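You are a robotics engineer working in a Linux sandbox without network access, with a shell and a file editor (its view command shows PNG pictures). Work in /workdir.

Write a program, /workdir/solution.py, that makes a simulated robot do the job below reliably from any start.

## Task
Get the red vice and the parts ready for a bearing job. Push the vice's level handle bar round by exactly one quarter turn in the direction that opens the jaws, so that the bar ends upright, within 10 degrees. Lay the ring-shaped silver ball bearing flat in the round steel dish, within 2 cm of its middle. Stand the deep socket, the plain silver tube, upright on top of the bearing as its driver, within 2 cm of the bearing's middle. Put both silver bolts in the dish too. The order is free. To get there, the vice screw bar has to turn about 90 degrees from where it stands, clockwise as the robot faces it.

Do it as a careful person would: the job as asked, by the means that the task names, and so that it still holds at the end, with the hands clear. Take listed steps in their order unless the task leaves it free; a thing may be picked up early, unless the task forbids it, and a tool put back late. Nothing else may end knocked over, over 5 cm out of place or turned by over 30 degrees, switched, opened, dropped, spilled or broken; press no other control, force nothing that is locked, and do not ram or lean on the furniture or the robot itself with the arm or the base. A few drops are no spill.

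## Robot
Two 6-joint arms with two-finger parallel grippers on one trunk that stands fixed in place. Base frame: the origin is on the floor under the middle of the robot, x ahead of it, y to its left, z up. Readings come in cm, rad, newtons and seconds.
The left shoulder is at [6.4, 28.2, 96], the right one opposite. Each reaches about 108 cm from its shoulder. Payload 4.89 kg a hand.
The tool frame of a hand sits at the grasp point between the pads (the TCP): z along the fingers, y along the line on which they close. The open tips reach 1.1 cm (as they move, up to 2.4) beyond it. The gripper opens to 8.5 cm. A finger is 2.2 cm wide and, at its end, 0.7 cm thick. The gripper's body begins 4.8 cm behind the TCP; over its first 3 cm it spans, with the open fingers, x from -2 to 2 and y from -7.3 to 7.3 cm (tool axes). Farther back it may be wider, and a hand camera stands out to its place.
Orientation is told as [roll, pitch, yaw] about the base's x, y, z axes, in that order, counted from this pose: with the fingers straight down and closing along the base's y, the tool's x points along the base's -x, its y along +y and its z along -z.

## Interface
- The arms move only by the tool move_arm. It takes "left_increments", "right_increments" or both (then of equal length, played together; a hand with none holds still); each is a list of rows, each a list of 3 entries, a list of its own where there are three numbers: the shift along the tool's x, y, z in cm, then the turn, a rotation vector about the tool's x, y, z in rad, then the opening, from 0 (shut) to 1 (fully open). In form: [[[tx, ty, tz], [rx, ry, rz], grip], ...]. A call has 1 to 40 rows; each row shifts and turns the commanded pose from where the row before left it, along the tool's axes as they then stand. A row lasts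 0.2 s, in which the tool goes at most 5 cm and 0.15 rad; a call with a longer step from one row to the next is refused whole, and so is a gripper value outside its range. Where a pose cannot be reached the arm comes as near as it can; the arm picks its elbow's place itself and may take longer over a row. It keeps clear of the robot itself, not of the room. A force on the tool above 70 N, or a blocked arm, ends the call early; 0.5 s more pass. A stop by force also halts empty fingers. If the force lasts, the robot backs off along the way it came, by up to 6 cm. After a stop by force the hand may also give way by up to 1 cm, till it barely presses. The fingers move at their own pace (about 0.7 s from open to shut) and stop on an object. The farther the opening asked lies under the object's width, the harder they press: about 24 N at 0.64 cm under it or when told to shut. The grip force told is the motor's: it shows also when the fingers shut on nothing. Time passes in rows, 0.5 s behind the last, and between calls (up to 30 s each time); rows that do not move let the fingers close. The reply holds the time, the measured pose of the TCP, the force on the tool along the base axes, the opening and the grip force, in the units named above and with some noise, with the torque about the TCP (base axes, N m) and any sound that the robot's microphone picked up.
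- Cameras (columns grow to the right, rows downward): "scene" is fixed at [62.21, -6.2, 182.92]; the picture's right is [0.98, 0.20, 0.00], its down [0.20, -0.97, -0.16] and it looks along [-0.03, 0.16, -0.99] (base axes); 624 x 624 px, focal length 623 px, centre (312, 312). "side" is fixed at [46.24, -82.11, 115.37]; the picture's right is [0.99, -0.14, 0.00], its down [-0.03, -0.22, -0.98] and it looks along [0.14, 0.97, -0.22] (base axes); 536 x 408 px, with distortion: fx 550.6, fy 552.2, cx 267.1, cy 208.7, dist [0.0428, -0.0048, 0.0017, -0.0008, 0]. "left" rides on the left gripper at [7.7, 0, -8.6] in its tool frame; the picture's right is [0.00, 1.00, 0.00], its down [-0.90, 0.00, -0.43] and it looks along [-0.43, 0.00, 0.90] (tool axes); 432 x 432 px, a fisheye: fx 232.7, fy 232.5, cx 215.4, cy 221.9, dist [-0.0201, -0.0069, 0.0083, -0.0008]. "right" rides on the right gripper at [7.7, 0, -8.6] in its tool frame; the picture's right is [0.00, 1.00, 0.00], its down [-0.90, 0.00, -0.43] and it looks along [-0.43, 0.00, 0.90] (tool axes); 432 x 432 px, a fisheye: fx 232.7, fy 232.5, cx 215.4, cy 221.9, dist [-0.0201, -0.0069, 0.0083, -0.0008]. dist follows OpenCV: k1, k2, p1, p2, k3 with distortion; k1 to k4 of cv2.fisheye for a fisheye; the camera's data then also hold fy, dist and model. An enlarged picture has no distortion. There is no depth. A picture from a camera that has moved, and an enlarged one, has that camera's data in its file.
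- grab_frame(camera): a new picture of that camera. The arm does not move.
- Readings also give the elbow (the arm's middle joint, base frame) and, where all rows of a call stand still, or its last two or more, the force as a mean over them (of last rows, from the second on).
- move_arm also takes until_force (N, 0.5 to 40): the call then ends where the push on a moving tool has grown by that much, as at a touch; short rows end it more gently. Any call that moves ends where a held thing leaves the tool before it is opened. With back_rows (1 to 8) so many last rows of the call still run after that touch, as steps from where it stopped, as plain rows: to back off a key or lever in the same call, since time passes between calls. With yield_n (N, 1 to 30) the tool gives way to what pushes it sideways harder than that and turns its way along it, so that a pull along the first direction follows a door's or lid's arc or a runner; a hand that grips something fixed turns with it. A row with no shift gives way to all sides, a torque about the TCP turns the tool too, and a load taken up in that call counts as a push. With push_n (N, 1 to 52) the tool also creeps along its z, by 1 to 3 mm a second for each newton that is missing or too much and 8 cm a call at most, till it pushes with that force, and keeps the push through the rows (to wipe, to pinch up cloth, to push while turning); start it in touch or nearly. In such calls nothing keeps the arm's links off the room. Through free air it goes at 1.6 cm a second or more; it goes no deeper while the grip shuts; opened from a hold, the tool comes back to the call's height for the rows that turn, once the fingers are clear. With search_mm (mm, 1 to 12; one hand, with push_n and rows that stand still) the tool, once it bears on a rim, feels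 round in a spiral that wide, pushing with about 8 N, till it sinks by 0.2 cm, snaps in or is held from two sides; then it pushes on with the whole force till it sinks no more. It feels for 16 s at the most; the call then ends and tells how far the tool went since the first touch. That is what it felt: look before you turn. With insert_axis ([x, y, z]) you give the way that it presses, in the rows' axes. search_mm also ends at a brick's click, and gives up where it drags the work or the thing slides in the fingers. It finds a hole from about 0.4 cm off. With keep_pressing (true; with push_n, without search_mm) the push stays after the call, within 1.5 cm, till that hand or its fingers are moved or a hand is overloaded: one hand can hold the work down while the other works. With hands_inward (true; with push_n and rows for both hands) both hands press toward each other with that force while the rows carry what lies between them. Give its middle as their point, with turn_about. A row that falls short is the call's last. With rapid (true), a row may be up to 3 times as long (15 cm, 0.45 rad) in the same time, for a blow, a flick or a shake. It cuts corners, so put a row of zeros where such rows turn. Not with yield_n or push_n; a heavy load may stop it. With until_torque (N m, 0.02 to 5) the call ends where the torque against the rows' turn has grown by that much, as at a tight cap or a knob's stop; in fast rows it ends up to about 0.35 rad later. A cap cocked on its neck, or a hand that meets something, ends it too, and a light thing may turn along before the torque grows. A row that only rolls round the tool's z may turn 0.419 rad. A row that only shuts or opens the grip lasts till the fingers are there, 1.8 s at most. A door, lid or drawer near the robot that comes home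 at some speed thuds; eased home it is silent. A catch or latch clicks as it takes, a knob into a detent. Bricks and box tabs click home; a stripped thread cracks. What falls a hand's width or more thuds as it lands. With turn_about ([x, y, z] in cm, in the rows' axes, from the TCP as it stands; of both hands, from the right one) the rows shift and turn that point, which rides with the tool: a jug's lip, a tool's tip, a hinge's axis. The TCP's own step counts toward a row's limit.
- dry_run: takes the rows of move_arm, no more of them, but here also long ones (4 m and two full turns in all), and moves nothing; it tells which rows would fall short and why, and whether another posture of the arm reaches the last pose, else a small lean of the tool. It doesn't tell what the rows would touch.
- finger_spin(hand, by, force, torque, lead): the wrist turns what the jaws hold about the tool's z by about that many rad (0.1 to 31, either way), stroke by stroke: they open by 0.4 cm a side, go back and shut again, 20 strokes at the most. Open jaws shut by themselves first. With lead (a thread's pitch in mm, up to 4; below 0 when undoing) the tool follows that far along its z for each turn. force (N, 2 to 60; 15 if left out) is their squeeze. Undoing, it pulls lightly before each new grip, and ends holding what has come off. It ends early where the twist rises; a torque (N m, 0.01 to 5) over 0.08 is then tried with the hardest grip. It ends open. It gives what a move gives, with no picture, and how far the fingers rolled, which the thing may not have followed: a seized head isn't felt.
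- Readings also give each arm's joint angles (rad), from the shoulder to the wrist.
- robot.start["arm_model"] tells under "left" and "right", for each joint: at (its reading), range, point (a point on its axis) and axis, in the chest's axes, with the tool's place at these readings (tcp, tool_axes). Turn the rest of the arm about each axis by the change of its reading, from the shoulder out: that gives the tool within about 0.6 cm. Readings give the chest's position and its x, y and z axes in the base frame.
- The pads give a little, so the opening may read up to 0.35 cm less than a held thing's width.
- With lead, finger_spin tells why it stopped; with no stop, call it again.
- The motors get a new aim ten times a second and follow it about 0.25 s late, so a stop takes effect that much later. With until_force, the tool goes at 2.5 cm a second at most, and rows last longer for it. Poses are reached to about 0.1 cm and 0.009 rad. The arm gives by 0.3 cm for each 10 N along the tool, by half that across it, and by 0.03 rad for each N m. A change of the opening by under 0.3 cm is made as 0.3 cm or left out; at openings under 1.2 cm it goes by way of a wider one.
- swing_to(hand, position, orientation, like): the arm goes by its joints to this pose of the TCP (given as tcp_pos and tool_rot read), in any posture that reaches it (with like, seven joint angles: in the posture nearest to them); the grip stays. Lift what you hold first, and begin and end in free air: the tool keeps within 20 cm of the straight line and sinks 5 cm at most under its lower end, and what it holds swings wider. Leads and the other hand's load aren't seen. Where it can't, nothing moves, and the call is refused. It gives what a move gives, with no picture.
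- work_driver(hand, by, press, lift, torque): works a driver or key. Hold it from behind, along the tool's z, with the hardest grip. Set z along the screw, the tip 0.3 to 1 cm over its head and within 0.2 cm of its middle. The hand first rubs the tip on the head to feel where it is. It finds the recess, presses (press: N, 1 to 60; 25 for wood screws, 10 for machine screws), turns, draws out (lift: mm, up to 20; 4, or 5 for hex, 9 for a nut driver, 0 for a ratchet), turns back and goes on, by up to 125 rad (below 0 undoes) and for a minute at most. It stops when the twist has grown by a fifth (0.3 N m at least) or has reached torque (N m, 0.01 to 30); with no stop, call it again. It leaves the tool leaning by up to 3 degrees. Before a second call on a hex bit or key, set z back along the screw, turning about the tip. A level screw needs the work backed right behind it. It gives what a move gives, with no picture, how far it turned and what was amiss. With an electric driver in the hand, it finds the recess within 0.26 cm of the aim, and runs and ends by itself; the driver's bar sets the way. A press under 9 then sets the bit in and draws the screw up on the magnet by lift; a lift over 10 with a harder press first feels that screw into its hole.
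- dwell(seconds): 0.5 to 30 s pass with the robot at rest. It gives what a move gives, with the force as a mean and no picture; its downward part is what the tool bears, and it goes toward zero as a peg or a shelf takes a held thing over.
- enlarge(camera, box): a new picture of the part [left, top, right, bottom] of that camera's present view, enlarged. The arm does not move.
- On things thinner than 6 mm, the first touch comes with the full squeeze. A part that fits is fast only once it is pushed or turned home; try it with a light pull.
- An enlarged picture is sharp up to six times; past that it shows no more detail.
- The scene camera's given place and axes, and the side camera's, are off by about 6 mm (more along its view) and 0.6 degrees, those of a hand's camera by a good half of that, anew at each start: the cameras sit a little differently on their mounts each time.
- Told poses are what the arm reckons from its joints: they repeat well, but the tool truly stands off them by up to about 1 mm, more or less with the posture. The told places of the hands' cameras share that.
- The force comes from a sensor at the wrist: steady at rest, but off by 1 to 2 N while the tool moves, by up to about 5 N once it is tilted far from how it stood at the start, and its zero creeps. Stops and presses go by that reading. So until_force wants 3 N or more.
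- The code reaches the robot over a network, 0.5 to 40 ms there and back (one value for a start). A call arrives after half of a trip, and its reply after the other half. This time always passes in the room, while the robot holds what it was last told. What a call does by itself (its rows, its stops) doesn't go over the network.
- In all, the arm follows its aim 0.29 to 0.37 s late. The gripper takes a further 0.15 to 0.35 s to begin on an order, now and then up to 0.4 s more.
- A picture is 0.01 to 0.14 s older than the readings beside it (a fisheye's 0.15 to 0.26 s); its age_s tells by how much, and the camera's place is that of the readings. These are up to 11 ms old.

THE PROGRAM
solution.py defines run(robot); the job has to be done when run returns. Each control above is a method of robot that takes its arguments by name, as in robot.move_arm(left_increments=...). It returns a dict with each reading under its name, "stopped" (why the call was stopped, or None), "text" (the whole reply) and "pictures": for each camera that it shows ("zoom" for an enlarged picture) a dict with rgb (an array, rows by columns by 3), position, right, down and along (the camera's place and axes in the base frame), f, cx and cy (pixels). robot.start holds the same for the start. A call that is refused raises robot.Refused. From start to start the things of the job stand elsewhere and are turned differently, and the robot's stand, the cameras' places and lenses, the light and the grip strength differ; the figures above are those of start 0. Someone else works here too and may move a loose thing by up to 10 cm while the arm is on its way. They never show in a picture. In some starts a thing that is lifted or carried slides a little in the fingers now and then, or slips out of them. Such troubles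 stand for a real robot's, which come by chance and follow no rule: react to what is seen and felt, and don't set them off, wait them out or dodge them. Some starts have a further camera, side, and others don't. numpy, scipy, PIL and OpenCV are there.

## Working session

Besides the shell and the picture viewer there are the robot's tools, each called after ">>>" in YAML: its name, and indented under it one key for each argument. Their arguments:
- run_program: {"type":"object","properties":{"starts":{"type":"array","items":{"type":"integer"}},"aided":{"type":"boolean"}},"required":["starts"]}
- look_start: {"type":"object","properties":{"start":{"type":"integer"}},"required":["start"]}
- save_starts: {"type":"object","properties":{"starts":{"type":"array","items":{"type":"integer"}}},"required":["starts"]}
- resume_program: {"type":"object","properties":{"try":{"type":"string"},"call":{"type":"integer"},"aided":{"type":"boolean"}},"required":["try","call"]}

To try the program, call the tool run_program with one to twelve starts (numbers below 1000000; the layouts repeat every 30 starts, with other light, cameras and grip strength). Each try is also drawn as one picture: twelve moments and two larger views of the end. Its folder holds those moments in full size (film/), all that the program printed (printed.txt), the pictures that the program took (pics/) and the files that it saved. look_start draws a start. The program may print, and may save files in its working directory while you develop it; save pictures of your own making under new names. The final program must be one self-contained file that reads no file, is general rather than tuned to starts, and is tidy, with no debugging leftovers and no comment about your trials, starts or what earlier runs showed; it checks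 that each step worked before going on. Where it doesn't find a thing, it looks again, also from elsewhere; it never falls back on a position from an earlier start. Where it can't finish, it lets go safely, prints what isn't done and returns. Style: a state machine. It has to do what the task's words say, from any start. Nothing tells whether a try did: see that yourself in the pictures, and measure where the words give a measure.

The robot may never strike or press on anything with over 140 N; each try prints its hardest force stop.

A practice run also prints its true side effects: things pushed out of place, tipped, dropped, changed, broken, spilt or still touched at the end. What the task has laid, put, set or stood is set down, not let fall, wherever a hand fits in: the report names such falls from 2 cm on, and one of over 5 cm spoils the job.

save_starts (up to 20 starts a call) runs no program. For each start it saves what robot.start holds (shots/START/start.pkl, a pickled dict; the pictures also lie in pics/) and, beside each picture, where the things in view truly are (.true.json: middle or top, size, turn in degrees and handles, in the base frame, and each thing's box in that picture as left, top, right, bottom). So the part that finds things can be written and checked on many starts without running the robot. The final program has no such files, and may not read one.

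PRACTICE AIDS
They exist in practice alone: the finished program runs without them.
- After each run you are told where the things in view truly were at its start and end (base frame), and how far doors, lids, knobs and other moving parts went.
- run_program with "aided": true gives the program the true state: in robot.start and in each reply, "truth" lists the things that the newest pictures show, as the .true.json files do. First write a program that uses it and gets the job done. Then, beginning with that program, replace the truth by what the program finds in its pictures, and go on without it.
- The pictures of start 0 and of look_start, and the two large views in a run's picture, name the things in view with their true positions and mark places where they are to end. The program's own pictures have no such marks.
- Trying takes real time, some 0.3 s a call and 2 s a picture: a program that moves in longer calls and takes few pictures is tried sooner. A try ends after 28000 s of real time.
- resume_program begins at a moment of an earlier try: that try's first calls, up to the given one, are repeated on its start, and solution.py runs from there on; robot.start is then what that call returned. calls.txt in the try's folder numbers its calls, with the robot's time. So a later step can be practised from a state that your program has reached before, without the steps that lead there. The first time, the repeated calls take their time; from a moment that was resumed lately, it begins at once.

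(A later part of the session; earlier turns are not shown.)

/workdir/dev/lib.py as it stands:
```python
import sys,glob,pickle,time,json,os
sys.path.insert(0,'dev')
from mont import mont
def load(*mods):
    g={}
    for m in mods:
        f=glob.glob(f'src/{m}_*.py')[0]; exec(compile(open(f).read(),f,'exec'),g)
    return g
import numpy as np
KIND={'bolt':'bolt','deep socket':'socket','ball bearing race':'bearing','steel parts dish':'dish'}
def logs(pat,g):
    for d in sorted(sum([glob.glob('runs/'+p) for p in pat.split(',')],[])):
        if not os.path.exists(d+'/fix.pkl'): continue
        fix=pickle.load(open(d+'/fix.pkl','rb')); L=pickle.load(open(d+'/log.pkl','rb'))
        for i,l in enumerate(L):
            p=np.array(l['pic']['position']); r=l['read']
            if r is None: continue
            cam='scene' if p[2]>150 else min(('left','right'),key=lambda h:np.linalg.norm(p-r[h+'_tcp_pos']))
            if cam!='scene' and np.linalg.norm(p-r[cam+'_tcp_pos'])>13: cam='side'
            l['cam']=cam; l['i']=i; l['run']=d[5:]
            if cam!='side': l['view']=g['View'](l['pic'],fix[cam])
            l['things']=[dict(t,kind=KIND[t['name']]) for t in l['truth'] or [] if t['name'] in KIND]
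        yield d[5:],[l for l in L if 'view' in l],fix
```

```bash
cd /workdir; cat src/40_plan.py
```

```text
# ---------------------------------------------------------------------------------------------
# Planning grasps, set-downs and the ways between them

TIP_GAP = 0.2  # left under the fingertips where they take a low part
SOCKET_GRIP_HEIGHT = 2.2  # of the fingertips above the foot of a standing socket
RELEASE_PLAY = 0.8  # by how much the fingers open to let go
HOVER = 7.0  # the hand looks from this far above a grasp or a set-down
CARRY_HEIGHT = 3.6  # of a held part above where it is taken or set down
ALL_ROUND = np.arange(24) * np.pi / 12  # the headings that are tried


class Style(Enum):
    """How a part is taken."""
    ACROSS = auto()  # by its sides, to be set down as it stood
    STAND_UP = auto()  # a fallen socket by its sides, to be turned upright
    ENDWISE = auto()  # a lying part by its ends, where there is no room beside it


def crowding(clearance):
    """The cost of a small clearance."""
    return np.where(clearance > 0.05, 1 / np.clip(clearance, 0.05, 2.0) - 0.5, np.inf)


@dataclass(eq=False)
class Hold:
    """A part in the fingers."""
    part: Part  # in the tool frame
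    roll: float  # of the tool when the part is to be set down
    pitch: float

    @classmethod
    def taken(cls, part, pose, style):
        axes = axes_of(pose)
        held = replace(part, centre=(part.centre - pose[:3]) @ axes, axis=part.axis @ axes)
        return cls(held, pose[3], pose[4] + (style is Style.STAND_UP) * np.pi / 2)

    @property
    def width(self):
        """How far the part keeps the fingers apart."""
        return self.part.length if abs(self.part.axis[1]) > 0.7 else self.part.width

    @property
    def down(self):
        """The way down in the tool frame when the part is to be set down."""
        return -UP @ axes_of([0, 0, 0, self.roll, self.pitch, 0])

    @property
    def slack(self):
        """How far a socket can slide down without leaving the fingers. The flat parts would drop out at once."""
        tips = np.array([0, 0, tip_reach(self.width)])
        return ((tips - self.part.surface()) @ self.down).max() if self.part.kind == "socket" else 0.0

    def load(self):
        """Points in the tool frame that cover the part, also if it has slid."""
        return np.concatenate([self.part.surface() + slide * self.down for slide in {0.0, 0.85 * self.slack}])

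    def lifted(self, pose):
        """The pose raised to the height at which the part is carried."""
        return moved(pose, max(CARRY_HEIGHT, self.slack + 0.8) * UP)

    def part_at(self, pose):
        axes = axes_of(pose)
        return replace(self.part, centre=pose[:3] + axes @ self.part.centre, axis=axes @ self.part.axis)

    def poses(self, places, yaws, rolls=None):
        """The poses that rest the part on these places, or the fingertips if they would get there first."""
        poses = np.zeros((len(yaws), 6))
        poses[:, 3], poses[:, 4], poses[:, 5] = self.roll if rolls is None else rolls, self.pitch, yaws
        axes = axes_of(poses)
        poses[:, :3] = places + self.part_at(poses[0]).rest_height * UP - axes @ self.part.centre
        tips = poses[:, 2] + axes[:, 2, 2] * tip_reach(self.width) - tip_drop(axes, self.width + RELEASE_PLAY)
        poses[:, 2] += np.maximum(places[:, 2] - tips, 0)
        return poses

    def yaw_for(self, heading):
        """The yaw of the tool at which a lying part has this heading."""
        return heading - heading_of(self.part_at(np.array([0, 0, 0, self.roll, self.pitch, 0])).axis)


@dataclass(eq=False)
class Move:
    """One part taken by one arm to the dish, or to a free place on the bench."""
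    arm: Arm
    part: Part
    style: Style
    grasp: np.ndarray
    opening: float
    hold: Hold
    to_dish: bool
    place: np.ndarray
    cost: float
    replans: int = 0


@dataclass(eq=False)
class Planner:
    world: World
    arms: list
    failures: list = field(default_factory=list)  # poses at which a grasp or a set-down went wrong
    worked_out: dict = field(default_factory=dict)  # results that depend only on the dish's place and contents

    def without(self, *parts):
        """A planner for the bench as it would be without these parts."""
        return replace(self, world=replace(self.world, parts=[part for part in self.world.parts if part not in parts]))

    def handiest_first(self):
        """The arms, first the nearest of those that have room to work in the dish."""
        key = tuple(self.world.dish)
        if key not in self.worked_out:
            empty = self.without(*self.world.parts)
            self.worked_out[key] = sorted(self.arms, key=lambda arm: (
                np.isinf(empty.bearing_ways(arm)[0]).all(), apart(arm.base, self.world.dish)))
        return self.worked_out[key]

    def dish_arm(self):
        return self.handiest_first()[0]

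    def costs(self, arm, poses, opening, load=None):
        """The cost of working at each pose, coming straight down from above it."""
        cost = np.full(len(poses), np.inf)
        above = arm.posture(poses, 0.5)[0] & arm.posture(poses + [0, 0, HOVER, 0, 0, 0], 0.5)[0]
        if above.any():
            cost[above] = crowding(arm.clearance(self.world, poses[above], opening, load))
        for failure in self.failures:
            cost += 6 * ((apart(poses, failure) < 1.5) & (abs(wrapped(poses[:, 3:] - failure[3:])).max(1) < 0.2))
        return cost + 0.05 * wrapped(poses[:, 5] - heading_of(poses[:, :3] - arm.base)) ** 2

    def grasps(self, arm, part, style):
        """Ways to take a part, as (cost, pose, opening), the cheapest for each lean of the tool."""
        pitches, ends = np.radians(np.arange(-35, 31, 5)), heading_of(np.array([part.axis, -part.axis]))
        width, lowest = part.width, part.centre[2] - part.rest_height + TIP_GAP  # lowest: of the fingertips
        if style is Style.STAND_UP:  # from its open end, which then comes up
            yaws = ends[1:] if part.mouth_seen else ends
            roll, pitch, yaw, off = combinations([0], np.radians([-45, -40, -35, -30]), yaws, [0])
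        elif style is Style.ENDWISE:
            roll, pitch, yaw, off = combinations([0], pitches, ends + np.pi / 2, [0, -0.5, 0.5])
            width, lowest = part.length, part.centre[2] - 0.6 * (part.kind == "bolt")
        elif part.lying:
            roll, pitch, yaw, off = combinations(np.radians(np.arange(-12, 13, 4)), pitches, ends, [0, -0.7, -1.4])
            lowest = max(lowest, part.centre[2] - 0.7)
        else:
            roll, pitch, yaw, off = combinations([0], pitches, ALL_ROUND, [0])
        effort = 8 * pitch ** 2 * (style is not Style.STAND_UP) + 60 * roll ** 2 + abs(off)
        poses = np.c_[np.zeros((len(yaw), 3)), roll, pitch, yaw]
        axes = axes_of(poses)
        tool = axes[:, :, 2]
        points = part.centre + np.outer(off, np.cross(UP, part.axis) if style is Style.ENDWISE else part.axis)
        points -= 0.9 * level(heading_of(tool)) * (style is Style.STAND_UP)
        best = {}
        for play, risk in ((1.7, 0), (0.9, 1.5)):
            tips = lowest + tip_drop(axes, width + play)
            if part.kind == "socket" and not part.lying:
                tips = part.centre[2] - part.rest_height + SOCKET_GRIP_HEIGHT
                points[:, 2] = tips + 1.3
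            poses[:, :3] = points + tool * ((tips - points[:, 2]) / tool[:, 2] - tip_reach(width))[:, None]
            poses = arm.unwound(poses)
            costs = self.costs(arm, poses, width + play) + effort + risk
            for cost, pose in zip(costs, poses.copy()):
                lean = (pose[3], pose[4], part.lying and level(pose[5]) @ part.axis > 0)
                if cost < best.get(lean, [np.inf])[0]:
                    best[lean] = (cost, pose, width + play)
        return sorted(best.values(), key=lambda grasp: grasp[0])

    def bearing_ways(self, arm):
        """The cheapest ways to lay the bearing: their costs, and the points that it and the fingertips then take up."""
        bearing = Part.resting("bearing", self.world.ground(self.world.dish))
        pitch, yaw = combinations(np.radians(np.arange(-35, 36, 5)), ALL_ROUND)
        poses, opening = np.c_[np.zeros((len(yaw), 4)), pitch, yaw], bearing.width + RELEASE_PLAY
        poses[:, :3] = bearing.centre - axes_of(poses)[:, :, 2] * (tip_reach(bearing.width) - 0.2)
        among_bolts = self.without(*self.world.of_kind("bearing"), *self.world.of_kind("socket"))
        costs = among_bolts.costs(arm, arm.unwound(poses), opening) + 8 * pitch ** 2
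        count = len(ALL_ROUND)
        best = np.argmin(costs.reshape(-1, count), 0) * count + np.arange(count)  # the best pitch for each yaw
        tips = gripper_shape(opening)[gripper_shape(opening)[:, 2] > tip_reach(opening) - 2, :3]
        points = [np.r_[pose[:3] + tips @ axes_of(pose).T, bearing.surface()] for pose in poses[best]]
        return costs[best], np.array(points)

    def bolt_spots(self):
        """Places and headings for a bolt round the middle of the dish, and what laying the bearing would then cost."""
        world = self.world
        key = (*world.dish, tuple(part for part in world.parts if world.in_dish(part.centre)))
        if key not in self.worked_out:
            side, out, along, flip = combinations(ALL_ROUND, [2.8, 3.1, 3.5, 3.9, 4.3], [-0.8, 0, 0.8], [-1, 1])
            headings = side + flip * np.pi / 2
            places = world.ground(world.dish) + out[:, None] * level(side) + along[:, None] * level(headings)
            costs, points = self.bearing_ways(self.dish_arm())
            gaps = [Part.resting("bolt", place, level(heading)).distance(points).min(1)
                    for place, heading in zip(places, headings)]
            costs = np.minimum((costs + crowding(np.array(gaps) - 0.1)).min(1), 30)
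            keep = costs < costs.min() + 15
            self.worked_out[key] = places[keep], headings[keep], costs[keep] - costs.min()
        return self.worked_out[key]

    def bolt_places(self, hold):
        """Where the bolt leaves the bearing room; if need be with the tool rolled, or from a little above the floor."""
        places, headings, costs = self.bolt_spots()
        index, roll, lift = combinations(range(len(places)), np.radians(np.arange(-24, 25, 6)), [0, 0.6])
        index = index.astype(int)
        poses = hold.poses(places[index], hold.yaw_for(headings[index]), roll)
        poses[:, 2] += lift
        return poses, costs[index] + 6 * (roll - hold.roll) ** 2 + 8 * lift

    def bearing_places(self, hold):
        """In the middle of the dish, or a little off it if that gives the fingers room."""
        yaw, off, towards = combinations(ALL_ROUND, [0, 0.4, 0.8], ALL_ROUND[::3])
        keep = (off > 0) | (towards == 0)
        places = self.world.dish + DISH_FLOOR_HEIGHT * UP + level(towards[keep]) * off[keep, None]
        return hold.poses(places, yaw[keep]), 3 * off[keep]

    def socket_places(self, hold):
        top = self.world.first("bearing").centre + BEARING_HEIGHT / 2 * UP
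        return hold.poses(np.tile(top, (len(ALL_ROUND), 1)), ALL_ROUND), 0

    def free_places(self, arms, count, near):
        """Open places on the bench that these arms reach with ease, and their costs, the cheapest first."""
        world = self.world
        low, high = world.outline.min(0), world.outline.max(0)
        places = combinations(np.arange(low[0], high[0], 2), np.arange(low[1], high[1], 2), [world.bench]).T
        inside = np.array([world.inside_edge(place) for place in places])
        room = np.minimum.reduce([inside, world.distance(places + UP), world.clutter.distance(places + UP) - 4,
                                  apart(places, world.dish) - DISH_RADIUS])
        costs = 0.8 * np.maximum(9 - room, 0) + 0.03 * apart(places, near)
        for arm in arms:
            costs += 0.4 * np.maximum(apart(places, arm.base) - 86, 0) + np.maximum(-18 - arm.side * places[:, 1], 0)
        order = [i for i in np.argsort(costs) if room[i] > 4][:count]
        return places[order], costs[order]

    def stand_up_costs(self, places, headings):
        """The cost of taking a socket that lies at each place, its open end at each heading, to stand it up."""
        yaws, opening = headings + np.pi, 2 * SOCKET_RADIUS + 1.7
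        poses = np.c_[places - 2 * level(yaws) + 2.8 * UP, np.zeros(len(yaws)), np.full(len(yaws), -0.7), yaws]
        return np.min([self.costs(arm, arm.unwound(poses), opening) for arm in self.arms], 0).clip(max=12)

    def bench_places(self, arm, hold, near):
        """Where the part can be taken on: a bolt along the arm that works in the dish, a fallen socket with room
        before its open end, or before both ends if that one isn't known."""
        places, costs = self.free_places({arm, self.dish_arm()}, 25, near)
        if not len(places):
            return np.zeros((0, 6)), 0
        index, turn = combinations(range(len(places)), ALL_ROUND[::2])
        places, costs = places[index.astype(int)], costs[index.astype(int)]
        if not hold.part_at(np.array([0, 0, 0, hold.roll, hold.pitch, 0])).lying:
            return hold.poses(places, turn), costs
        headings = heading_of(places - self.dish_arm().base) + turn
        if hold.part.kind == "bolt":
            costs = costs + 2 * np.sin(turn) ** 2
        else:
            ends = [headings] if hold.part.mouth_seen else [headings, headings + np.pi]
            costs = costs + np.mean([self.stand_up_costs(places, end) for end in ends], 0)
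        return hold.poses(places, hold.yaw_for(headings)), costs

    def set_down(self, arm, hold, to_dish, near, limit=np.inf):
        """The cheapest pose in which to set the held part down and its cost; None and the limit if none costs less."""
        planner = self
        if not to_dish:
            poses, effort = self.bench_places(arm, hold, near)
        elif hold.part.kind == "socket":
            poses, effort = self.socket_places(hold)
            planner = self.without(*self.world.of_kind("bearing"))
        else:
            poses, effort = self.bolt_places(hold) if hold.part.kind == "bolt" else self.bearing_places(hold)
        poses, best = arm.unwound(poses), None
        effort = effort + 0.1 * abs(poses[:, 5] - near[5])
        for batch in np.array_split(np.argsort(effort), 1 + len(poses) // 300):
            if not len(batch) or effort[batch[0]] >= limit:
                break
            costs = planner.costs(arm, poses[batch], hold.width + RELEASE_PLAY, hold.part.surface()) + effort[batch]
            if costs.min() < limit:
                best, limit = poses[batch[np.argmin(costs)]], costs.min()
        return best, limit

    def best_move(self, arm, part, to_dish, style, limit):
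        """The cheapest move of this kind, if it costs less than the limit."""
        best, others = None, self.without(part)
        for cost, grasp, opening in others.grasps(arm, part, style)[:30]:
            if cost + 0.5 >= limit:
                break
            hold = Hold.taken(part, grasp, style)
            place, more = others.set_down(arm, hold, to_dish, grasp, limit - cost)
            if place is not None and others.route(arm, hold.lifted(grasp), hold.lifted(place), hold.width, hold.load()):
                limit = cost + more
                best = Move(arm, part, style, grasp, opening, hold, to_dish, place, limit)
        return best

    def cost_after(self, move):
        """The cost of going on from where a move leaves its part: into the dish, or upright if it has fallen."""
        part, least = move.hold.part_at(move.place), np.inf
        style = Style.STAND_UP if part.fallen else Style.ACROSS
        for arm in self.handiest_first():
            onward = self.without(move.part).best_move(arm, part, not part.fallen, style, least)
            least = onward.cost if onward else least
        return least

    def plan(self, part, to_dish):
        """The best next move for a part: onto the bench, or to the dish, be it by way of the bench."""
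        if part.fallen:  # each way: straight into the dish or not, style, extra cost
            ways = [(False, Style.STAND_UP, 0)] * (not self.world.in_dish(part.centre))
            ways += [(False, Style.ACROSS, 10)]
        else:
            ways = [(True, Style.ACROSS, 0)] * to_dish + [(False, Style.ACROSS, 3)]
        ways += [(False, Style.ENDWISE, 13)] * (part.lying and not part.leaning)
        best, limit = None, np.inf
        for (direct, style, extra), arm in product(ways, self.handiest_first()):
            move = self.best_move(arm, part, direct, style, limit - extra)
            if move:
                cost = move.cost + extra + (self.cost_after(move) if to_dish and not direct else 0)
                best, limit = (move, cost) if cost < limit else (best, limit)
        return best

    def route(self, arm, start, goal, opening, load=None):
        """Poses from the start to the goal, each raised no more than keeps it clear of things.
        A load stays over the bench. None if there is no safe way."""
        margin, step = (4.0, 3.5) if load is None else (1.3, 2.0)
        middle = (start + goal) / 2
        vias = [moved(middle, 12 * level(heading)) * [1, 1, 1, 0, 0, 1] for heading in np.arange(4) * np.pi / 2]
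        best, least = None, np.inf
        for via in [middle] + [via for via in vias if load is None or self.world.inside_edge(via) > 5]:
            cost = 0.25 * apart(via, middle)
            if cost >= least:
                continue
            way = path([start, via, goal], step)
            heights, gaps = way[:, 2].copy(), arm.clearance(self.world, way, opening, load)
            low = np.flatnonzero(gaps < margin)
            for _ in range(45):
                higher = arm.clearance(self.world, way[low] + [0, 0, 0.7, 0, 0, 0], opening, load)
                low, higher = low[np.isfinite(higher)], higher[np.isfinite(higher)]
                way[low, 2], gaps[low] = way[low, 2] + 0.7, higher
                low = low[higher < margin]
                if not len(low):
                    break
            eased = way.copy()
            eased[:, 2] = np.maximum(way[:, 2], ndimage.maximum_filter1d(way[:, 2] * (way[:, 2] > heights), 3))
            way = np.where(arm.posture(eased)[0][:, None], eased, way)
            worst = gaps[1:-1].min()
            cost += (way[:, 2] - heights).max() + 10 * max(margin - worst, 0)
            if worst > 0.3 and cost < least:
                best, least = [*way, goal], cost
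        return best
```

```bash
cd /workdir; sed -n 1,260p src/60_job.py
```

```text
# ---------------------------------------------------------------------------------------------
# The job

WORK_AREA = (30, -11), (30, 42)  # where the cameras look for the bench's grain: middle from the vice, half sides
# Poses of the left hand over that area, mirrored for the right: along the screw, left of the middle, up, pitch, yaw.
LOOKOUTS = [(11, 26, 34, -0.4, 0), (23, 14, 32, -0.2, -1.4), (21, 12, 32, -0.5, 1.4), (15, 42, 37, -0.4, 0)]
BAR_LEVER, BAR_PITCH = 6.0, np.radians(-65)  # the shut fingers push this far from the hub, leaning so
MOST_MOVES, MOST_MISSES, MOST_LOOKS = 30, 12, 30  # of parts, of grasps, and with a further camera for a missing part


class Job:
    """The state machine. Each state is a method that returns the next state, or None at the end."""

    def __init__(self, robot):
        self.robot, self.world = robot, World()
        link = Link(robot)
        self.arms = [Arm(link, "left"), Arm(link, "right")]
        self.eyes, self.planner = Eyes(robot, self.arms, self.world), Planner(self.world, self.arms)
        self.calibration, self.shots, self.marks = None, [], None
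        self.bench_felt = self.bar_upright = self.holding = False
        self.move, self.misses, self.tries = None, [], Counter()
        self.placed = set()  # kinds of part that were set down in the dish: what fell into it may lean on something
        self.before_slip = None  # the other parts as they lay when one slipped, until the next is taken

    def run(self):
        state = self.locate
        while state:
            try:
                state = state()
            except Exception as error:  # a refused call or anything unforeseen: still let go safely and report
                print(f"Stopped in state {state.__name__}: {error!r}")
                state = self.finish if self.may_try("error", 1) else None

    def may_try(self, step, times):
        self.tries[step] += 1
        return self.tries[step] <= times

    # Moving about

    def go(self, arm, goal):
        """Take the empty hand to a pose by a clear way. Returns why it didn't get there, or None."""
        way = self.planner.route(arm, arm.pose, goal, round(arm.width, 1))
        return "no way" if way is None else arm.move(*way)

    def go_over(self, arm, goal):
        """Take the hand to a high pose by way of a point above everything, which needs no map of the bench."""
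        raised = arm.pose
        raised[2] = max(raised[2], self.world.bench + GRINDER_HEIGHT + 5)
        via = (raised + goal) / 2
        via[2] = arm.park[2]
        return arm.move(raised, via, goal)

    def park(self):
        """Take both hands up and out of the scene camera's way."""
        for arm in self.arms:
            if not arm.parked and (self.world.clutter is None or self.go(arm, arm.park)):
                self.go_over(arm, arm.park)

    def lookouts(self, arm):
        """The arm's own lookouts, drawn within its reach, and those of the other arm that are near it."""
        vice, poses = self.world.vice, []
        for side, (along, left, height, pitch, yaw) in product((arm.side, -arm.side), LOOKOUTS):
            point = vice.point(along, WORK_AREA[0][1] + side * left, height)
            out, ahead = apart(point, arm.base), heading_of(point - arm.base)
            if side == arm.side or out < 67:
                place = arm.base + np.clip(out, 45, 77) * level(ahead)
                turn = np.clip(vice.heading + side * yaw - ahead, -1.9, 1.9)
                poses.append(np.r_[place[:2], point[2], 0, pitch, ahead + turn])
        return [pose for pose in poses if pose[0] > 25 and arm.posture(pose[None])[0][0]]

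    def dish_lookout(self, arm):
        """A free pose from which the hand's camera looks into the dish at a slant."""
        height, turn = combinations([17, 21, 25], [0, -0.5, 0.5, -1, 1])
        yaw = heading_of(self.world.dish - arm.base) + turn
        places = self.world.dish + height[:, None] * (UP - 0.4 * level(yaw))
        poses = np.c_[places, np.zeros(len(yaw)), np.full(len(yaw), -0.2), yaw]
        return poses[np.argmin(self.planner.costs(arm, poses, FULL_OPENING) + 0.01 * height)]

    def viewpoints(self):
        """The names of cameras that stand ready to look at the bench: the scene's, a hand's over the dish once the
        bench is mapped, then each hand's at its lookouts."""
        self.park()
        yield "scene"
        if self.world.clutter is not None:
            arm = self.planner.dish_arm()
            arm.open_to(FULL_OPENING)
            if not self.go(arm, self.dish_lookout(arm)):
                yield arm.name
            self.park()
        for arm in self.arms:
            arm.open_to(FULL_OPENING)
            for pose in self.lookouts(arm):
                if not (self.go_over(arm, pose) if arm.parked else arm.move(pose)):
                    yield arm.name
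            self.park()

    # States: getting to know the bench

    def locate(self):
        """Find the vice, if need be from other places, and choose where the hands wait."""
        self.world.vice = next(filter(None, map(self.eyes.find_vice, ("scene", "left", "right"))), None)
        if self.world.vice is None:
            if not self.may_try("locate", 3):
                return self.finish
            for arm in self.arms:
                arm.park = arm.overhead(0.4 * (self.tries["locate"] - 2))
            self.park()
            return self.locate
        area = grid_round(self.world.vice.point(*PARTS_AREA[0]), PARTS_AREA[1], 0.3, self.world.vice.axes)
        for arm in self.arms:
            arm.park = min((arm.overhead(swing, out) for swing, out in product((0, 0.35, 0.7), (44, 34))),
                           key=lambda pose: self.eyes.hidden_by(arm, pose, area) + 0.001 * apart(pose, arm.overhead()))
        return self.calibrate

    def calibrate(self):
        """Look at the bench with every camera and bring the cameras into agreement."""
        self.shots = [(camera, self.eyes.grab(camera)) for camera in self.viewpoints()]
        vice, ((along, left), half) = self.world.vice, WORK_AREA
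        zooms = [self.eyes.zoom("scene", vice.point(along + x, left + y), 15) for x in (-14, 10) for y in (-24, 0, 24)]
        shots = self.shots[1:] + [("scene", view.picture) for view in zooms if view]
        self.calibration = Calibration(shots, vice.point(along, left), half, vice.axes)
        if self.calibration.pairs and self.adopt_calibration(None):
            return self.map_bench
        return self.calibrate if self.may_try("calibrate", 2) else self.finish

    def adopt_calibration(self, height):
        self.marks = self.calibration.solve(height)
        if len(self.marks) < 200:
            return False
        self.eyes.fixes = {camera: self.calibration.fix(camera) for camera in Calibration.CAMERAS}
        self.world.bench = self.calibration.height
        self.world.extend_outline(self.marks)
        return True

    def map_bench(self):
        """Find the vice and the dish with the calibrated cameras, and map whatever else stands on the bench."""
        world = self.world
        vice, world.dish = self.first_found(self.eyes.find_vice), self.first_found(self.eyes.find_dish)
        if vice is None or world.dish is None:
            return self.calibrate if self.may_try("calibrate", 2) else self.finish
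        world.vice = vice
        if world.clutter is None:
            world.clutter = map_clutter(world, [self.eyes.view_of(*shot) for shot in self.shots], self.marks)
        return self.turn_bar if self.bench_felt else self.survey

    def first_found(self, look):
        return next((found for found in map(look, self.viewpoints()) if found is not None), None)

    def feel_bench(self):
        """Touch a free place of the bench lightly: that tells its height better than the pictures do."""
        arm = self.planner.dish_arm()
        places, _ = self.planner.free_places([arm], 12, self.marks.mean(0))
        poses = np.c_[places + tip_reach(0) * UP, np.zeros((len(places), 2)), heading_of(places - arm.base)]
        costs = self.planner.costs(arm, poses, 0)
        if not np.isfinite(costs).any() or not self.may_try("feel", 3):
            return self.finish
        pose = poses[np.argmin(costs + 0.1 * np.arange(len(poses)))]
        arm.open_to(0)
        touched = not self.go(arm, moved(pose, HOVER * UP)) and self.lower(arm, pose, 1.5, 1.5)
        height = arm.pose[2] - tip_reach(0)
        arm.move(moved(arm.pose, HOVER * UP))
        if not touched or abs(height - self.world.bench) > 1.0 or not self.adopt_calibration(height):
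            self.planner.failures.append(pose)
            return self.survey
        self.bench_felt = True
        return self.map_bench

    def lower(self, arm, pose, above, below):
        """Go down, slowly from a little above the pose to a little below it. Returns whether the tool met something."""
        stopped = (arm.move(moved(pose, above * UP), step=0.5, touch=5)
                   or arm.move(moved(pose, -below * UP), step=0.1, touch=4))
        return stopped is not None and "force" in stopped

    # States: the vice

    def bar_pose(self, angle, push, back=0.0, off=0.0):
        """The shut fingers against the bar's right or lower half, to push it clockwise (1) or back (-1)."""
        vice = self.world.vice
        pose = np.array([0, 0, 0, 0, BAR_PITCH, vice.heading])
        point = vice.bar_point(angle, -BAR_LEVER, push * (BAR_RADIUS + 1.2 + off))
        return moved(pose, point + axes_of(pose)[:, 2] * (1.4 - tip_reach(0) - back))

    def turn_bar(self):
        """Look at the bar from the front, and push it round by what it lacks of upright."""
        vice = self.world.vice
        arm = min(self.arms, key=lambda arm: abs(wrapped(heading_of(vice.centre - arm.base) - vice.heading)))
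        shift = 2 * (self.tries["bar"] % 3 - 1) * (self.tries["bar"] > 1)
        lookout = np.r_[vice.point(-10, shift, BAR_HEIGHT + 9), 0, -0.9, vice.heading]
        if np.linalg.norm(arm.pose[:3] - lookout[:3]) > 25:
            self.park()
            self.go(arm, moved(lookout, 10 * UP))
        arm.move(lookout)
        arm.open_to(FULL_OPENING)
        seen = self.eyes.bar_seen(arm.name)
        self.bar_upright = seen is not None and abs(seen.angle - np.pi / 2) < np.radians(4.5)
        if self.bar_upright or not self.may_try("bar", 5):
            arm.move(moved(lookout, 10 * UP))
            return self.survey
        if seen is not None:
            start, end, push = seen.angle, np.pi / 2, np.sign(np.pi / 2 - seen.angle)
            arm.open_to(0)
            stopped = (arm.move(self.bar_pose(start, push, 4, 2))
                       or arm.move(self.bar_pose(start, push, 0, 1.5), step=0.5, touch=10))
            if not stopped:
                arm.move(*[self.bar_pose(angle, push) for angle in np.linspace(start, end, 13)], step=0.5, touch=35)
                reached = np.clip(self.finger_angle(arm, push), min(start, end), max(start, end))
                arm.move(self.bar_pose(reached, push, 0, 1.5), step=1)
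            arm.move(moved(arm.pose, -4 * axes_of(arm.pose)[:, 2]), step=2)
        return self.turn_bar

    def finger_angle(self, arm, push):
        """The angle of the bar that the fingers would touch where they are."""
        angles = np.radians(np.arange(-30, 150))
        return min(angles, key=lambda angle: np.linalg.norm(self.bar_pose(angle, push)[:3] - arm.pose[:3]))

    # States: the parts

    def survey(self):
        """Find the dish and every part afresh, with more cameras as long as something is missing."""
        world = self.world
        self.park()
        known = None
        for camera in self.viewpoints():
            if known is None:
                dish = self.eyes.find_dish(camera)
                if dish is None:
                    continue
                world.move_dish(dish)
                world.extend_outline(ring(dish, UP, DISH_FLOOR_RADIUS))
                known, world.parts = world.parts, []
            self.eyes.find_missing(camera, known)
            if not world.missing() or not self.may_try("look", MOST_LOOKS):
                break
        if known is None:
            world.parts = []
            return self.survey if self.may_try("dish", 1) else self.finish
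        return self.choose if self.bench_felt else self.feel_bench

    def bearing_laid(self):
        world, bearing = self.world, self.world.first("bearing")
        return ("bearing" in self.placed and bearing is not None and apart(bearing.centre, world.dish) < 1.5
                and all(bolt.distance(bearing.centre) > BEARING_RADIUS - 0.5 for bolt in world.of_kind("bolt")))

    def socket_stood(self):
        socket = self.world.first("socket")
        return ("socket" in self.placed and self.bearing_laid() and socket is not None and not socket.lying
                and apart(socket.centre, self.world.first("bearing").centre) < 1.3)

    def waiting(self):
        """The bolts and the bearing, as far as they aren't in their places. A bolt must leave the bearing room."""
        world, laid = self.world, self.bearing_laid()
        middle = world.ground(world.dish) + BEARING_HEIGHT / 2 * UP
        bolts = [bolt for bolt in world.of_kind("bolt")
                 if not world.in_dish(bolt.centre) or (not laid and bolt.distance(middle) < BEARING_RADIUS + 0.1)]
        return bolts if laid else bolts + world.of_kind("bearing")

    def dropped_in(self):
        """A bolt that has just slipped into the dish. It is set down anew if that can be done."""
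```

```bash
cd /workdir; sed -n 260,500p src/60_job.py
```

```text
        """A bolt that has just slipped into the dish. It is set down anew if that can be done."""
        if self.before_slip is None:
            return []
        return [bolt for bolt in self.world.of_kind("bolt") if self.world.in_dish(bolt.centre)
                and not any(map(bolt.same_as, self.before_slip)) and self.misses_at(bolt) < 2]

    def moves(self):
        """The moves that would get the job on, the most useful first; None for each that can't be made."""
        world, planner, waiting = self.world, self.planner, self.waiting()
        sockets = [] if self.socket_stood() else world.of_kind("socket")
        strays = [socket for socket in sockets if world.in_dish(socket.centre) and (waiting or socket.fallen)]
        yield from (planner.plan(bolt, True) for bolt in self.dropped_in())
        for parts, to_dish in ((strays, False), (waiting, True), (sockets * self.bearing_laid(), True)):
            yield from (planner.plan(other, False) for part in parts for other in self.crowding_parts(part))
            yield from (planner.plan(part, to_dish) for part in parts)
            for part in parts:
                yield from self.clearing_moves(part, to_dish)

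    def crowding_parts(self, part):
        """The parts on the bench close beside this one, if it has been missed more often than they."""
        return [other for other in self.world.parts if other.distance(part.surface()).min() < 2
                and not self.world.in_dish(other.centre) and self.misses_at(other) < self.misses_at(part)]

    def clearing_moves(self, part, to_dish):
        """Moves onto the bench of the parts that are in this one's way."""
        needed = self.world.of_kind("bearing") if part.kind == "socket" and to_dish else []
        others = [other for other in self.world.parts if other not in [part, *needed]]
        others.sort(key=lambda other: apart(other.centre, part.centre))
        for in_the_way in [[other] for other in others] + [others]:
            if self.planner.without(*in_the_way).plan(part, to_dish) and self.may_try("clear", 8):
                yield from (self.planner.plan(other, False) for other in in_the_way)

    def undone(self):
        """What the latest look at the bench doesn't show done."""
        world = self.world
        checks = {"the vice's bar upright": self.bar_upright,
                  "both bolts in the dish": sum(world.in_dish(bolt.centre) for bolt in world.of_kind("bolt")) == 2,
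                  "the bearing in the middle of the dish": self.bearing_laid(),
                  "the socket upright on the bearing": self.socket_stood()}
        return [name for name, done in checks.items() if not done]

    def choose(self):
        """Pick the next move. If there is none though work remains, doubt the faint matches and look again."""
        world = self.world
        self.move = next(filter(None, self.moves()), None)
        if self.move:
            return self.approach if self.may_try("move", MOST_MOVES) and len(self.misses) < MOST_MISSES else self.finish
        if self.undone() and self.may_try("doubt", 2):
            self.eyes.mistakes += [part for part in world.parts
                                   if not (is_sure(part) or part.mouth_seen or world.in_dish(part.centre))]
            return self.survey
        return self.finish

    def askew(self, part):
        """Whether it is a socket fallen in the dish: that may lie on the other parts, higher than it seems."""
        return part.fallen and self.world.in_dish(part.centre)

    def approach(self):
        """Bring the open fingers above the part and correct the grasp by a close look."""
        move, arm, part = self.move, self.move.arm, self.move.part
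        if not all(other.parked for other in self.arms if other is not arm):
            self.park()
        arm.open_to(move.opening)
        if self.go(arm, moved(move.grasp, HOVER * UP)):
            self.planner.failures.append(move.grasp)
            return self.survey
        if self.askew(part):  # a slanting look would mislead
            return self.grasp
        view = self.eyes.zoom(arm.name, part.centre, 6.5)
        seen = find_again(view, part, 2)
        if seen is None:
            return self.unseen()
        turn = wrapped(heading_of(seen.axis) - heading_of(part.axis)) if part.lying else 0.0
        wrong_end = False
        if move.style is Style.STAND_UP and not part.mouth_seen:
            seen = with_mouth(view, seen)
            wrong_end = seen.axis @ level(move.grasp[5]) > 0
        self.world.parts[self.world.parts.index(part)] = seen
        if apart(seen.centre, part.centre) > 1.0 or abs(turn) > 0.2 or (wrong_end and self.may_try("mouth", 8)):
            return self.choose
        move.part = seen
        move.grasp = np.r_[seen.centre + Rotation.from_euler("z", turn).apply(move.grasp[:3] - part.centre),
                           move.grasp[3:] + [0, 0, turn]]
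        move.hold = replace(move.hold, part=Hold.taken(seen, move.grasp, move.style).part)
        return self.grasp

    def grasp(self):
        """Go down round the part, shut the fingers and lift it."""
        move, arm = self.move, self.move.arm
        arm.move(moved(move.grasp, HOVER * UP))
        arm.move(move.grasp, step=0.5, touch=6)
        if arm.pose[2] < move.grasp[2] + (1.3 if self.askew(move.part) else 0.35):
            arm.open_to(0)
            if abs(arm.width - move.hold.width) < 0.4:
                self.placed.discard(move.part.kind)
                self.world.parts.remove(move.part)
                self.holding, self.before_slip = True, None
                arm.move(move.hold.lifted(move.grasp), step=1)
                return self.carry
            arm.open_to(move.opening)
        arm.move(moved(arm.pose, HOVER * UP), step=1.5)
        return self.missed()

    def misses_at(self, part):
        return sum(part.same_as(other) for other in self.misses)

    def missed(self):
        """The part wasn't where it had been seen. If that keeps happening at one place, the match there is false."""
        part = self.move.part
        self.planner.failures.append(self.move.grasp)
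        self.misses.append(part)
        if self.misses_at(part) > 3:
            self.eyes.mistakes.append(part)
        return self.survey

    def unseen(self):
        """The close look didn't show the part. The second time, trust a clear match of the survey, but no faint one."""
        part = self.move.part
        if self.misses_at(part):
            if is_sure(part):
                return self.grasp
            self.eyes.mistakes.append(part)
        return self.missed()

    def still_held(self):
        self.holding = self.holding and self.move.arm.width > self.move.hold.width - 0.45
        return self.holding

    def carry(self):
        """Carry the part low to above its place; a bolt over the dish's rim a step at a time."""
        move, arm = self.move, self.move.arm
        if not self.still_held():
            return self.recover
        way = self.planner.route(arm, arm.pose, move.hold.lifted(move.place), round(arm.width, 1), move.hold.load())
        pause = self.step_over_rim(way) if way and move.to_dish and move.part.kind == "bolt" else None
        stopped = way is None or arm.move(*way[:pause], step=2.5)
        if stopped:
            self.robot.dwell(seconds=1.0)
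            arm.open_to(0)
        if not self.still_held():
            return self.recover
        if stopped:
            self.planner.failures.append(move.place)
            return self.replan
        if pause:
            return self.check_rim
        return self.aim if move.to_dish else self.set_down

    def step_over_rim(self, way):
        """How many poses of the way take the part a step farther in over the rim; None if there is no such step."""
        out = apart([self.move.hold.part_at(pose).centre for pose in way[:-2]], self.world.dish)
        steps = np.flatnonzero((out > 4) & (out < min(DISH_RADIUS + 0.7, out[0] - 1)))
        return steps[0] + 1 if len(steps) else None

    def check_rim(self):
        """A bolt that has swung down in the fingers catches on the rim. If the dish has moved, take the bolt back."""
        move, world = self.move, self.world
        dish = self.eyes.dish_near(self.eyes.zoom(move.arm.name, world.dish + 2 * UP, 12), world.dish, 4.5, 0.2)
        if dish is not None and apart(dish, world.dish) > 1.2 and self.may_try("rim", 3):
            world.move_dish(dish)
            move.to_dish, move.place = False, move.grasp
        return self.carry

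    def aim(self):
        """From above the dish, look where it and the bearing are now, and correct the set-down."""
        move, world = self.move, self.world
        view = self.eyes.zoom(move.arm.name, world.dish + 2 * UP, 9)
        dish = self.eyes.dish_near(view, world.dish, 1.5, 0.18)
        if dish is None:
            dish = self.eyes.dish_near(self.eyes.zoom(move.arm.name, world.dish + 2 * UP, 18), world.dish, 11, 0.25)
        if dish is None:
            move.to_dish = False
            return self.replan
        shift = world.move_dish(dish)
        if np.linalg.norm(shift) > 1.5:
            return self.replan
        if move.part.kind == "socket":
            bearing = world.first("bearing")
            seen = find_again(view, bearing, 1.0) or bearing
            shift = shift + seen.centre - bearing.centre
            bearing.centre = seen.centre
        move.place = moved(move.place, shift)
        return self.set_down

    def replan(self):
        """Find another place for the held part, on the bench if it doesn't work out in the dish."""
        move = self.move
        move.replans += 1
        move.to_dish = move.to_dish and move.replans <= 2
        if move.replans > 6:
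            return self.finish
        move.place, _ = self.planner.set_down(move.arm, move.hold, move.to_dish, move.arm.pose)
        return self.replan if move.place is None else self.carry

    def set_down(self):
        """Lower the part till it touches, and let go if it does so at the right height."""
        move, arm = self.move, self.move.arm
        arm.move(np.r_[move.place[:2], arm.pose[2], move.place[3:]])
        touched = self.lower(arm, move.place, 1.2 + 0.8 * move.hold.slack, 0.9 if move.to_dish else 2.0)
        if not touched:
            arm.open_to(0)
        if not self.still_held():
            return self.recover
        if not touched or arm.pose[2] > move.place[2] + max(1.6, move.hold.slack):
            self.planner.failures.append(move.place)
            arm.move(move.hold.lifted(move.place), step=1)
            move.to_dish = False
            return self.replan
        self.release()
        if move.to_dish:
            self.placed.add(move.part.kind)
        return self.survey

    def release(self):
        move, arm = self.move, self.move.arm
        self.world.parts.append(move.hold.part_at(arm.pose))
        arm.open_to(move.hold.width + RELEASE_PLAY)
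        self.holding = False
        arm.move(moved(arm.pose, HOVER * UP), step=1)

    def recover(self):
        """The part has slipped out: get clear of it, and look for it under the hand first."""
        arm, self.before_slip = self.move.arm, list(self.world.parts)
        self.world.parts.append(replace(self.move.hold.part_at(arm.pose), score=0.0))
        arm.move(moved(arm.pose, HOVER * UP), step=1.5)
        return self.survey

    def finish(self):
        """Put down whatever is still held, clear the hands and tell what isn't done."""
        if self.holding:
            self.move.arm.move(moved(self.move.arm.pose, -30 * UP), step=0.3, touch=4)
            self.release()
        self.park()
        undone = self.undone()
        print("Not done: " + "; ".join(undone) + "." if undone else "The job is done.")
        return None


def run(robot):
    Job(robot).run()
```

```bash
cd /workdir; cat dev/t324.py; echo ------; cat dev/t53.py; echo ------; cat dev/env.py; echo -----; cat dev/build.sh; echo ----; cat dev/trace.py; ls runs | tail -50
```

```text
import sys; sys.path.insert(0,'dev')
from env import *
D='runs/033_start324/pics/'
def pic(n):
    f=glob.glob(D+'%03d_*.json'%n)[0]; p=json.load(open(f)); p['rgb']=cv2.imread(f[:-4]+'png')[...,::-1].copy()
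    for k in('position','right','down','along'): p[k]=np.array(p[k])
    return p
class R: start=pickle.load(open('shots/324/start.pkl','rb'))
link=Link(R); arms=[FakeArm(link,'left'),FakeArm(link,'right')]; w=World(); eyes=Eyes(R,arms,w)
w.vice=Vice(np.array([55,12,84.6]),0.)
shots=[('scene',pic(6))]+[('left',pic(n)) for n in(9,12,15,17)]+[('right',pic(n)) for n in(22,25,28,30)]
cal=Calibration(shots[1:]+[('scene',pic(n)) for n in range(33,39)],w.vice.point(*WORK_AREA[0]),WORK_AREA[1],w.vice.axes)
marks=cal.solve(None); eyes.fixes={c:cal.fix(c) for c in Calibration.CAMERAS}; w.bench=cal.height; w.extend_outline(marks); w.dish=np.array([91.6,27.7,w.bench])
os.makedirs('runs/033x_start324',exist_ok=True)
pickle.dump(dict(marks=marks,shots=shots,fixes=eyes.fixes,bench=w.bench,vice=(w.vice.centre,0.),dish=w.dish),open('runs/033x_start324/world.pkl','wb'))
open('runs/033x_start324/log.txt','w').write('map_bench dish [91.6,27.7,80]\n')
print(w.bench,len(marks))
views=[eyes.view_of(*s) for s in shots]; w.clutter=map_clutter(w,views,marks)
S=10; g=grid_round(np.array([98,-8,w.bench]),(22,30),S)
im=(views[0].colours(g,S)).astype(np.uint8).copy()
for z,col in ((3,(255,255,255)),(8,(255,0,0)),(12,(0,255,255)),(20,(0,255,0))):
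    m=(w.clutter.distance(g+z*UP)<0.01).astype(np.uint8)
    cv2.drawContours(im,cv2.findContours(m,cv2.RETR_LIST,cv2.CHAIN_APPROX_NONE)[0],-1,col,1)
for p in ((marks-g[0,0])*S).astype(int): cv2.circle(im,(int(p[0]),int(p[1])),1,(0,0,255),-1)
for x in range(80,121,5): cv2.putText(im,str(x),(int((x-g[0,0,0])*S)-8,12),0,.4,(255,255,0)); cv2.line(im,(int((x-g[0,0,0])*S),14),(int((x-g[0,0,0])*S),24),(255,255,0))
for y in range(-35,21,5): cv2.putText(im,str(y),(0,int((y-g[0,0,1])*S)+4),0,.4,(255,255,0))
o=[cv2.resize(pic(n)['rgb'],(300,300)) for n in(141,156,171,185)]
o=np.vstack([np.hstack(o[:2]),np.hstack(o[2:])])
cv2.imwrite('dev/t324.png',np.hstack([im[:600],o])[...,::-1])
------
import sys,re; sys.path.insert(0,'dev')
from env import *
def rebuild(d):
    W=pickle.load(open(d+'/world.pkl','rb'))
    if 'vice' in W: vice,dish=Vice(*W['vice']),W['dish']
    else: vice=None
    l=[x for x in open(d+'/log.txt') if x.startswith(('find_vice','map_bench'))][0]
    if vice is None: vice=Vice(np.array(eval(re.search(r'vice(\[[^\]]*\]) h',l).group(1))),np.radians(float(re.search(r' h(\S+)',l).group(1))))
    dish=np.array(eval(re.search(r'dish (\[.*?\])',l).group(1)))
    w=World(W['bench'],cv2.convexHull(W['marks'][:,:2].astype(np.float32))[:,0],vice,None,dish)
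    class R: start=pickle.load(open('shots/0/start.pkl','rb'))
    def blind(c):
        if c=='scene': return None
        p=dict(R.start['pictures'][c]); pic=[p2 for c2,p2 in W['shots'] if c2==c]
        if not pic: return None
        for k in ('f','fy','cx','cy','dist','rgb'): p[k]=pic[0][k]
        class R2: start=dict(R.start,pictures={c:p})
        e=Eyes.__new__(Eyes); e.robot=R2; return e.gripper_mask(c)
    B={c:blind(c) for c in ('scene','left','right')}
    views=[View(p,W['fixes'][c],B[c]) for c,p in W['shots']]
    t0=time.time(); w.clutter=map_clutter(w,views,W['marks']); return w,views,W,time.time()-t0
if __name__=='__main__':
  ims=[]
  for d in sum([sorted(glob.glob('runs/'+p)) for p in sys.argv[1].split(',')],[]):
    w,views,W,dt=rebuild(d); S=3
    g=grid_round(w.vice.point(38,8),(48,58),S,w.vice.axes)
    im=(views[0].colours(g,S)*views[0].shows(g)[...,None]).astype(np.uint8).copy()
    for z,col in ((3,(255,255,255)),(12,(0,255,255)),(20,(0,255,0)),(35,(255,0,255))):
        m=(w.clutter.distance(g+z*UP)<0.01).astype(np.uint8)
        cv2.drawContours(im,cv2.findContours(m,cv2.RETR_LIST,cv2.CHAIN_APPROX_NONE)[0],-1,col,1)
    for p in ((W['marks']-g[0,0])@w.vice.axes.T*S).astype(int):
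        if 0<=p[1]<im.shape[0] and 0<=p[0]<im.shape[1]: im[p[1],p[0]]=(0,0,255)
    cv2.putText(im,d[9:],(2,12),0,.45,(255,255,0),1); ims.append(im); print(d,'%.1fs'%dt,len(W['marks']))
  mont(ims,'/tmp/a.png',6)
------
import sys; sys.path.insert(0,'dev')
from lib import *
import cv2
G=load('00','10','30','40','50','60'); globals().update(G)
class FakeArm(Arm):
    pose=None
def env(run,vy,dish,parts):
    W=pickle.load(open(f'runs/{run}/world.pkl','rb'))
    class R: start=pickle.load(open('shots/%d/start.pkl'%(int(run.split('start')[1])%30%20),'rb'))
    link=Link(R); arms=[FakeArm(link,'left'),FakeArm(link,'right')]
    w=World(W['bench'],cv2.convexHull(W['marks'][:,:2].astype(np.float32))[:,0],Vice(np.array([54.8,vy,84.6]),0.),None,np.r_[dish,W['bench']])
    import t53; w.clutter=t53.rebuild('runs/'+run)[0].clutter
    for k,x,y,*h in parts: w.parts.append(Part.resting(k,w.ground(np.array([x,y,0.])),level(np.radians(h[0])) if h else UP))
    return w,arms,Planner(w,arms)
def why(arm,w,pose,opening,load=None,ignore=()):
    ok,links=arm.posture(pose[None]); shape=gripper_shape(opening)
    pts=np.r_[pose[:3]+shape[:,:3]@axes_of(pose).T,links[0]]; rad=np.r_[shape[:,3],np.full(links.shape[1],5.)]
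    out=[]
    for name,f in [('vice',w.vice.distance),('clutter',w.clutter.distance),('dish',w.dish_distance)]+[(p.kind,p.distance) for p in w.parts if p not in ignore]:
        g=f(pts)-rad; i=g.argmin()
        if g[i]<1.5: out.append('%s %.2f@%s'%(name,g[i],np.round(shape[i,:3],1).tolist() if i<len(shape) else 'link%d'%(i-len(shape))))
    return ('' if ok[0] else 'UNREACH ')+'; '.join(out)
def show(m): return None if m is None else '%s %s %s -> %s cost %.1f'%(m.arm.name,'DISH' if m.to_dish else 'bench',np.round(m.grasp,2).tolist(),np.round(m.place,2).tolist(),m.cost)
-----
#!/bin/bash
# dev/build.sh [inject file]
cd /workdir
if [ -n "$1" ]; then python - "$1" <<'P'
import sys,glob
s=''.join(open(f).read() for f in sorted(glob.glob('src/*.py')))+open('dev/trace.py').read().replace('#INJECT',open(sys.argv[1]).read())
open('solution.py','w').write(s)
P
else cat src/*.py dev/trace.py > solution.py; fi
python -c "import ast;ast.parse(open('solution.py').read())" && echo built
----


# ---- development tracing ----
import pickle, time, traceback
_LOG=open('log.txt','w'); _PICS=[]; _T0=time.process_time(); _STATE=['']
def _p(*a): _LOG.write(' '.join(map(str,a))+'\n'); _LOG.flush()
def _r(x): return np.round(np.array(x,float),2).tolist()
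def _d(p):
    if p is None: return 'None'
    if isinstance(p,Part): return '%s%s h%d s%.2f'%(p.kind+'~'*int(p.lying and p.kind=='socket'),_r(p.centre),np.degrees(heading_of(p.axis)),p.score)
    if isinstance(p,Vice): return 'vice%s h%.1f a%.1f s%.2f'%(_r(p.centre),np.degrees(p.heading),np.degrees(p.angle),p.score)
    if isinstance(p,Dish): return 'dish%s s%.2f'%(_r(p.centre),p.score)
    return str(p)
def _truth(tr): return ' '.join('%s%s y%d t%d'%(t['name'][-6:],t['centre'],t['yaw'],t['tilt']) for t in tr or [] if t['name'] in('bolt','deep socket','ball bearing race','steel parts dish'))
class _Robot:
    def __init__(s,r): s.r=r; s.start=r.start; s.Refused=r.Refused; s.job=None; s.truth=None
    def __getattr__(s,name):
        def call(**kw):
            out=getattr(s.r,name)(**kw)
            if name in('grab_frame','enlarge'):
                s.truth=out.get('truth')
                _PICS.append(dict(name=_STATE[0]+'_'+kw['camera'],cam=kw['camera'],pic=list(out['pictures'].values())[0],truth=s.truth,fix=s.job.eyes.fixes[kw['camera']],read={k:v for k,v in s.job.arms[0].link.reading.items() if k not in('pictures','truth','text','arm_model')}))
            if name=='move_arm' and 'out of reach' in out['text']: _p('    REACH',[l for l in out['text'].split('\n') if 'out of reach' in l][0][:200])
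            if 'leant' in out['text']: _p('    LEANT',[l for l in out['text'].split('\n') if 'leant' in l][0][:200])
            return out
        return call
_move=Arm.move
def _mv(self,*goals,**kw):
    st=_move(self,*goals,**kw)
    if st: _p('    stop',self.name,st.replace('the force on the tool changed by as much as was asked','TOUCH')[:70],'err',_r(self.pose-goals[-1])[:3],'w',self.width,'F',_r(self.link.reading[self.name+'_force']))
    return st
Arm.move=_mv
_search=search
def search(view,guesses,half,count=1,fine=False,plane=np.eye(3)):
    f=_search(view,guesses,half,count,fine,plane)
    if fine or f[0].score>.15 and not isinstance(f[0],Part): _p('      pic%d'%(len(_PICS)-1),'fine' if fine else 'rough',_d(f[0]))
    return f
def _wrap(name):
    f=getattr(Job,name)
    def g(self):
        _STATE[0]=name
        try: nxt=f(self)
        except Exception: _p('    EXC',traceback.format_exc()); raise
        w=self.world; x=''
        if name=='calibrate' or name=='feel_bench': x='bench %.2f marks %d'%(w.bench,len(self.marks))
        if name=='locate': x=_d(w.vice)+' parks %s'%[_r(a.park) for a in self.arms]
        if name=='map_bench': x=_d(w.vice)+' dish %s'%_r(w.dish)
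        if name=='survey': x='dish%s '%_r(w.dish[:2])+' '.join(map(_d,w.parts))
        if name in('choose','replan') and self.move: m=self.move; x='%s %s %s %s open %.1f -> %s cost %.1f'%(m.arm.name,_d(m.part),'DISH' if m.to_dish else 'bench',_r(m.grasp),m.opening,_r(m.place) if m.place is not None else None,m.cost)
        if name in('approach','aim'): x=_d(self.move.part)+' | truth '+_truth(self.robot.truth)
        if name=='check_rim': x='dish%s '%_r(w.dish[:2])+'DISH'*self.move.to_dish+' out %.1f'%apart(self.move.hold.part_at(self.move.arm.pose).centre,w.dish)+' | truth '+_truth(self.robot.truth)
        if name=='grasp': x='w %.2f'%self.move.arm.width
        _p('%s>%s'%(name,getattr(nxt,'__name__',None)),'[%d cpu %d]'%(self.arms[0].link.reading['time_s'],time.process_time()-_T0),x)
        return nxt
    g.__name__=name; setattr(Job,name,g)
#INJECT
for _n in 'locate calibrate map_bench feel_bench turn_bar survey choose approach grasp carry check_rim aim replan set_down recover finish'.split(): _wrap(_n)
def run(robot):
    r=_Robot(robot); j=r.job=Job(r)
    try: j.run()
    finally:
        pickle.dump(_PICS,open('pics.pkl','wb')); w=j.world
        pickle.dump(dict(marks=j.marks,shots=j.shots,fixes=j.eyes.fixes,bench=w.bench,vice=w.vice and (w.vice.centre,w.vice.heading),dish=w.dish,clutter=w.clutter and (w.clutter.corner,w.clutter.axes,w.clutter.distances.astype(np.float32))),open('world.pkl','wb'))
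029_start126
029_start135
030_start150
030_start151
030_start152
030_start153
030_start154
030_start155
030_start156
030_start157
030_start158
030_start159
030_start160
030_start161
031_start150
031_start162
031_start163
031_start164
031_start166
031_start167
031_start168
031_start169
031_start170
031_start171
031_start175
031_start176
032_start150
032_start153
032_start154
032_start158
032_start159
032_start161
032_start177
032_start179
033_start315
033_start316
033_start317
033_start318
033_start319
033_start320
033_start321
033_start322
033_start323
033_start324
033_start325
033_start326
033x_start324
035_start324
036_start324
037_start324
```

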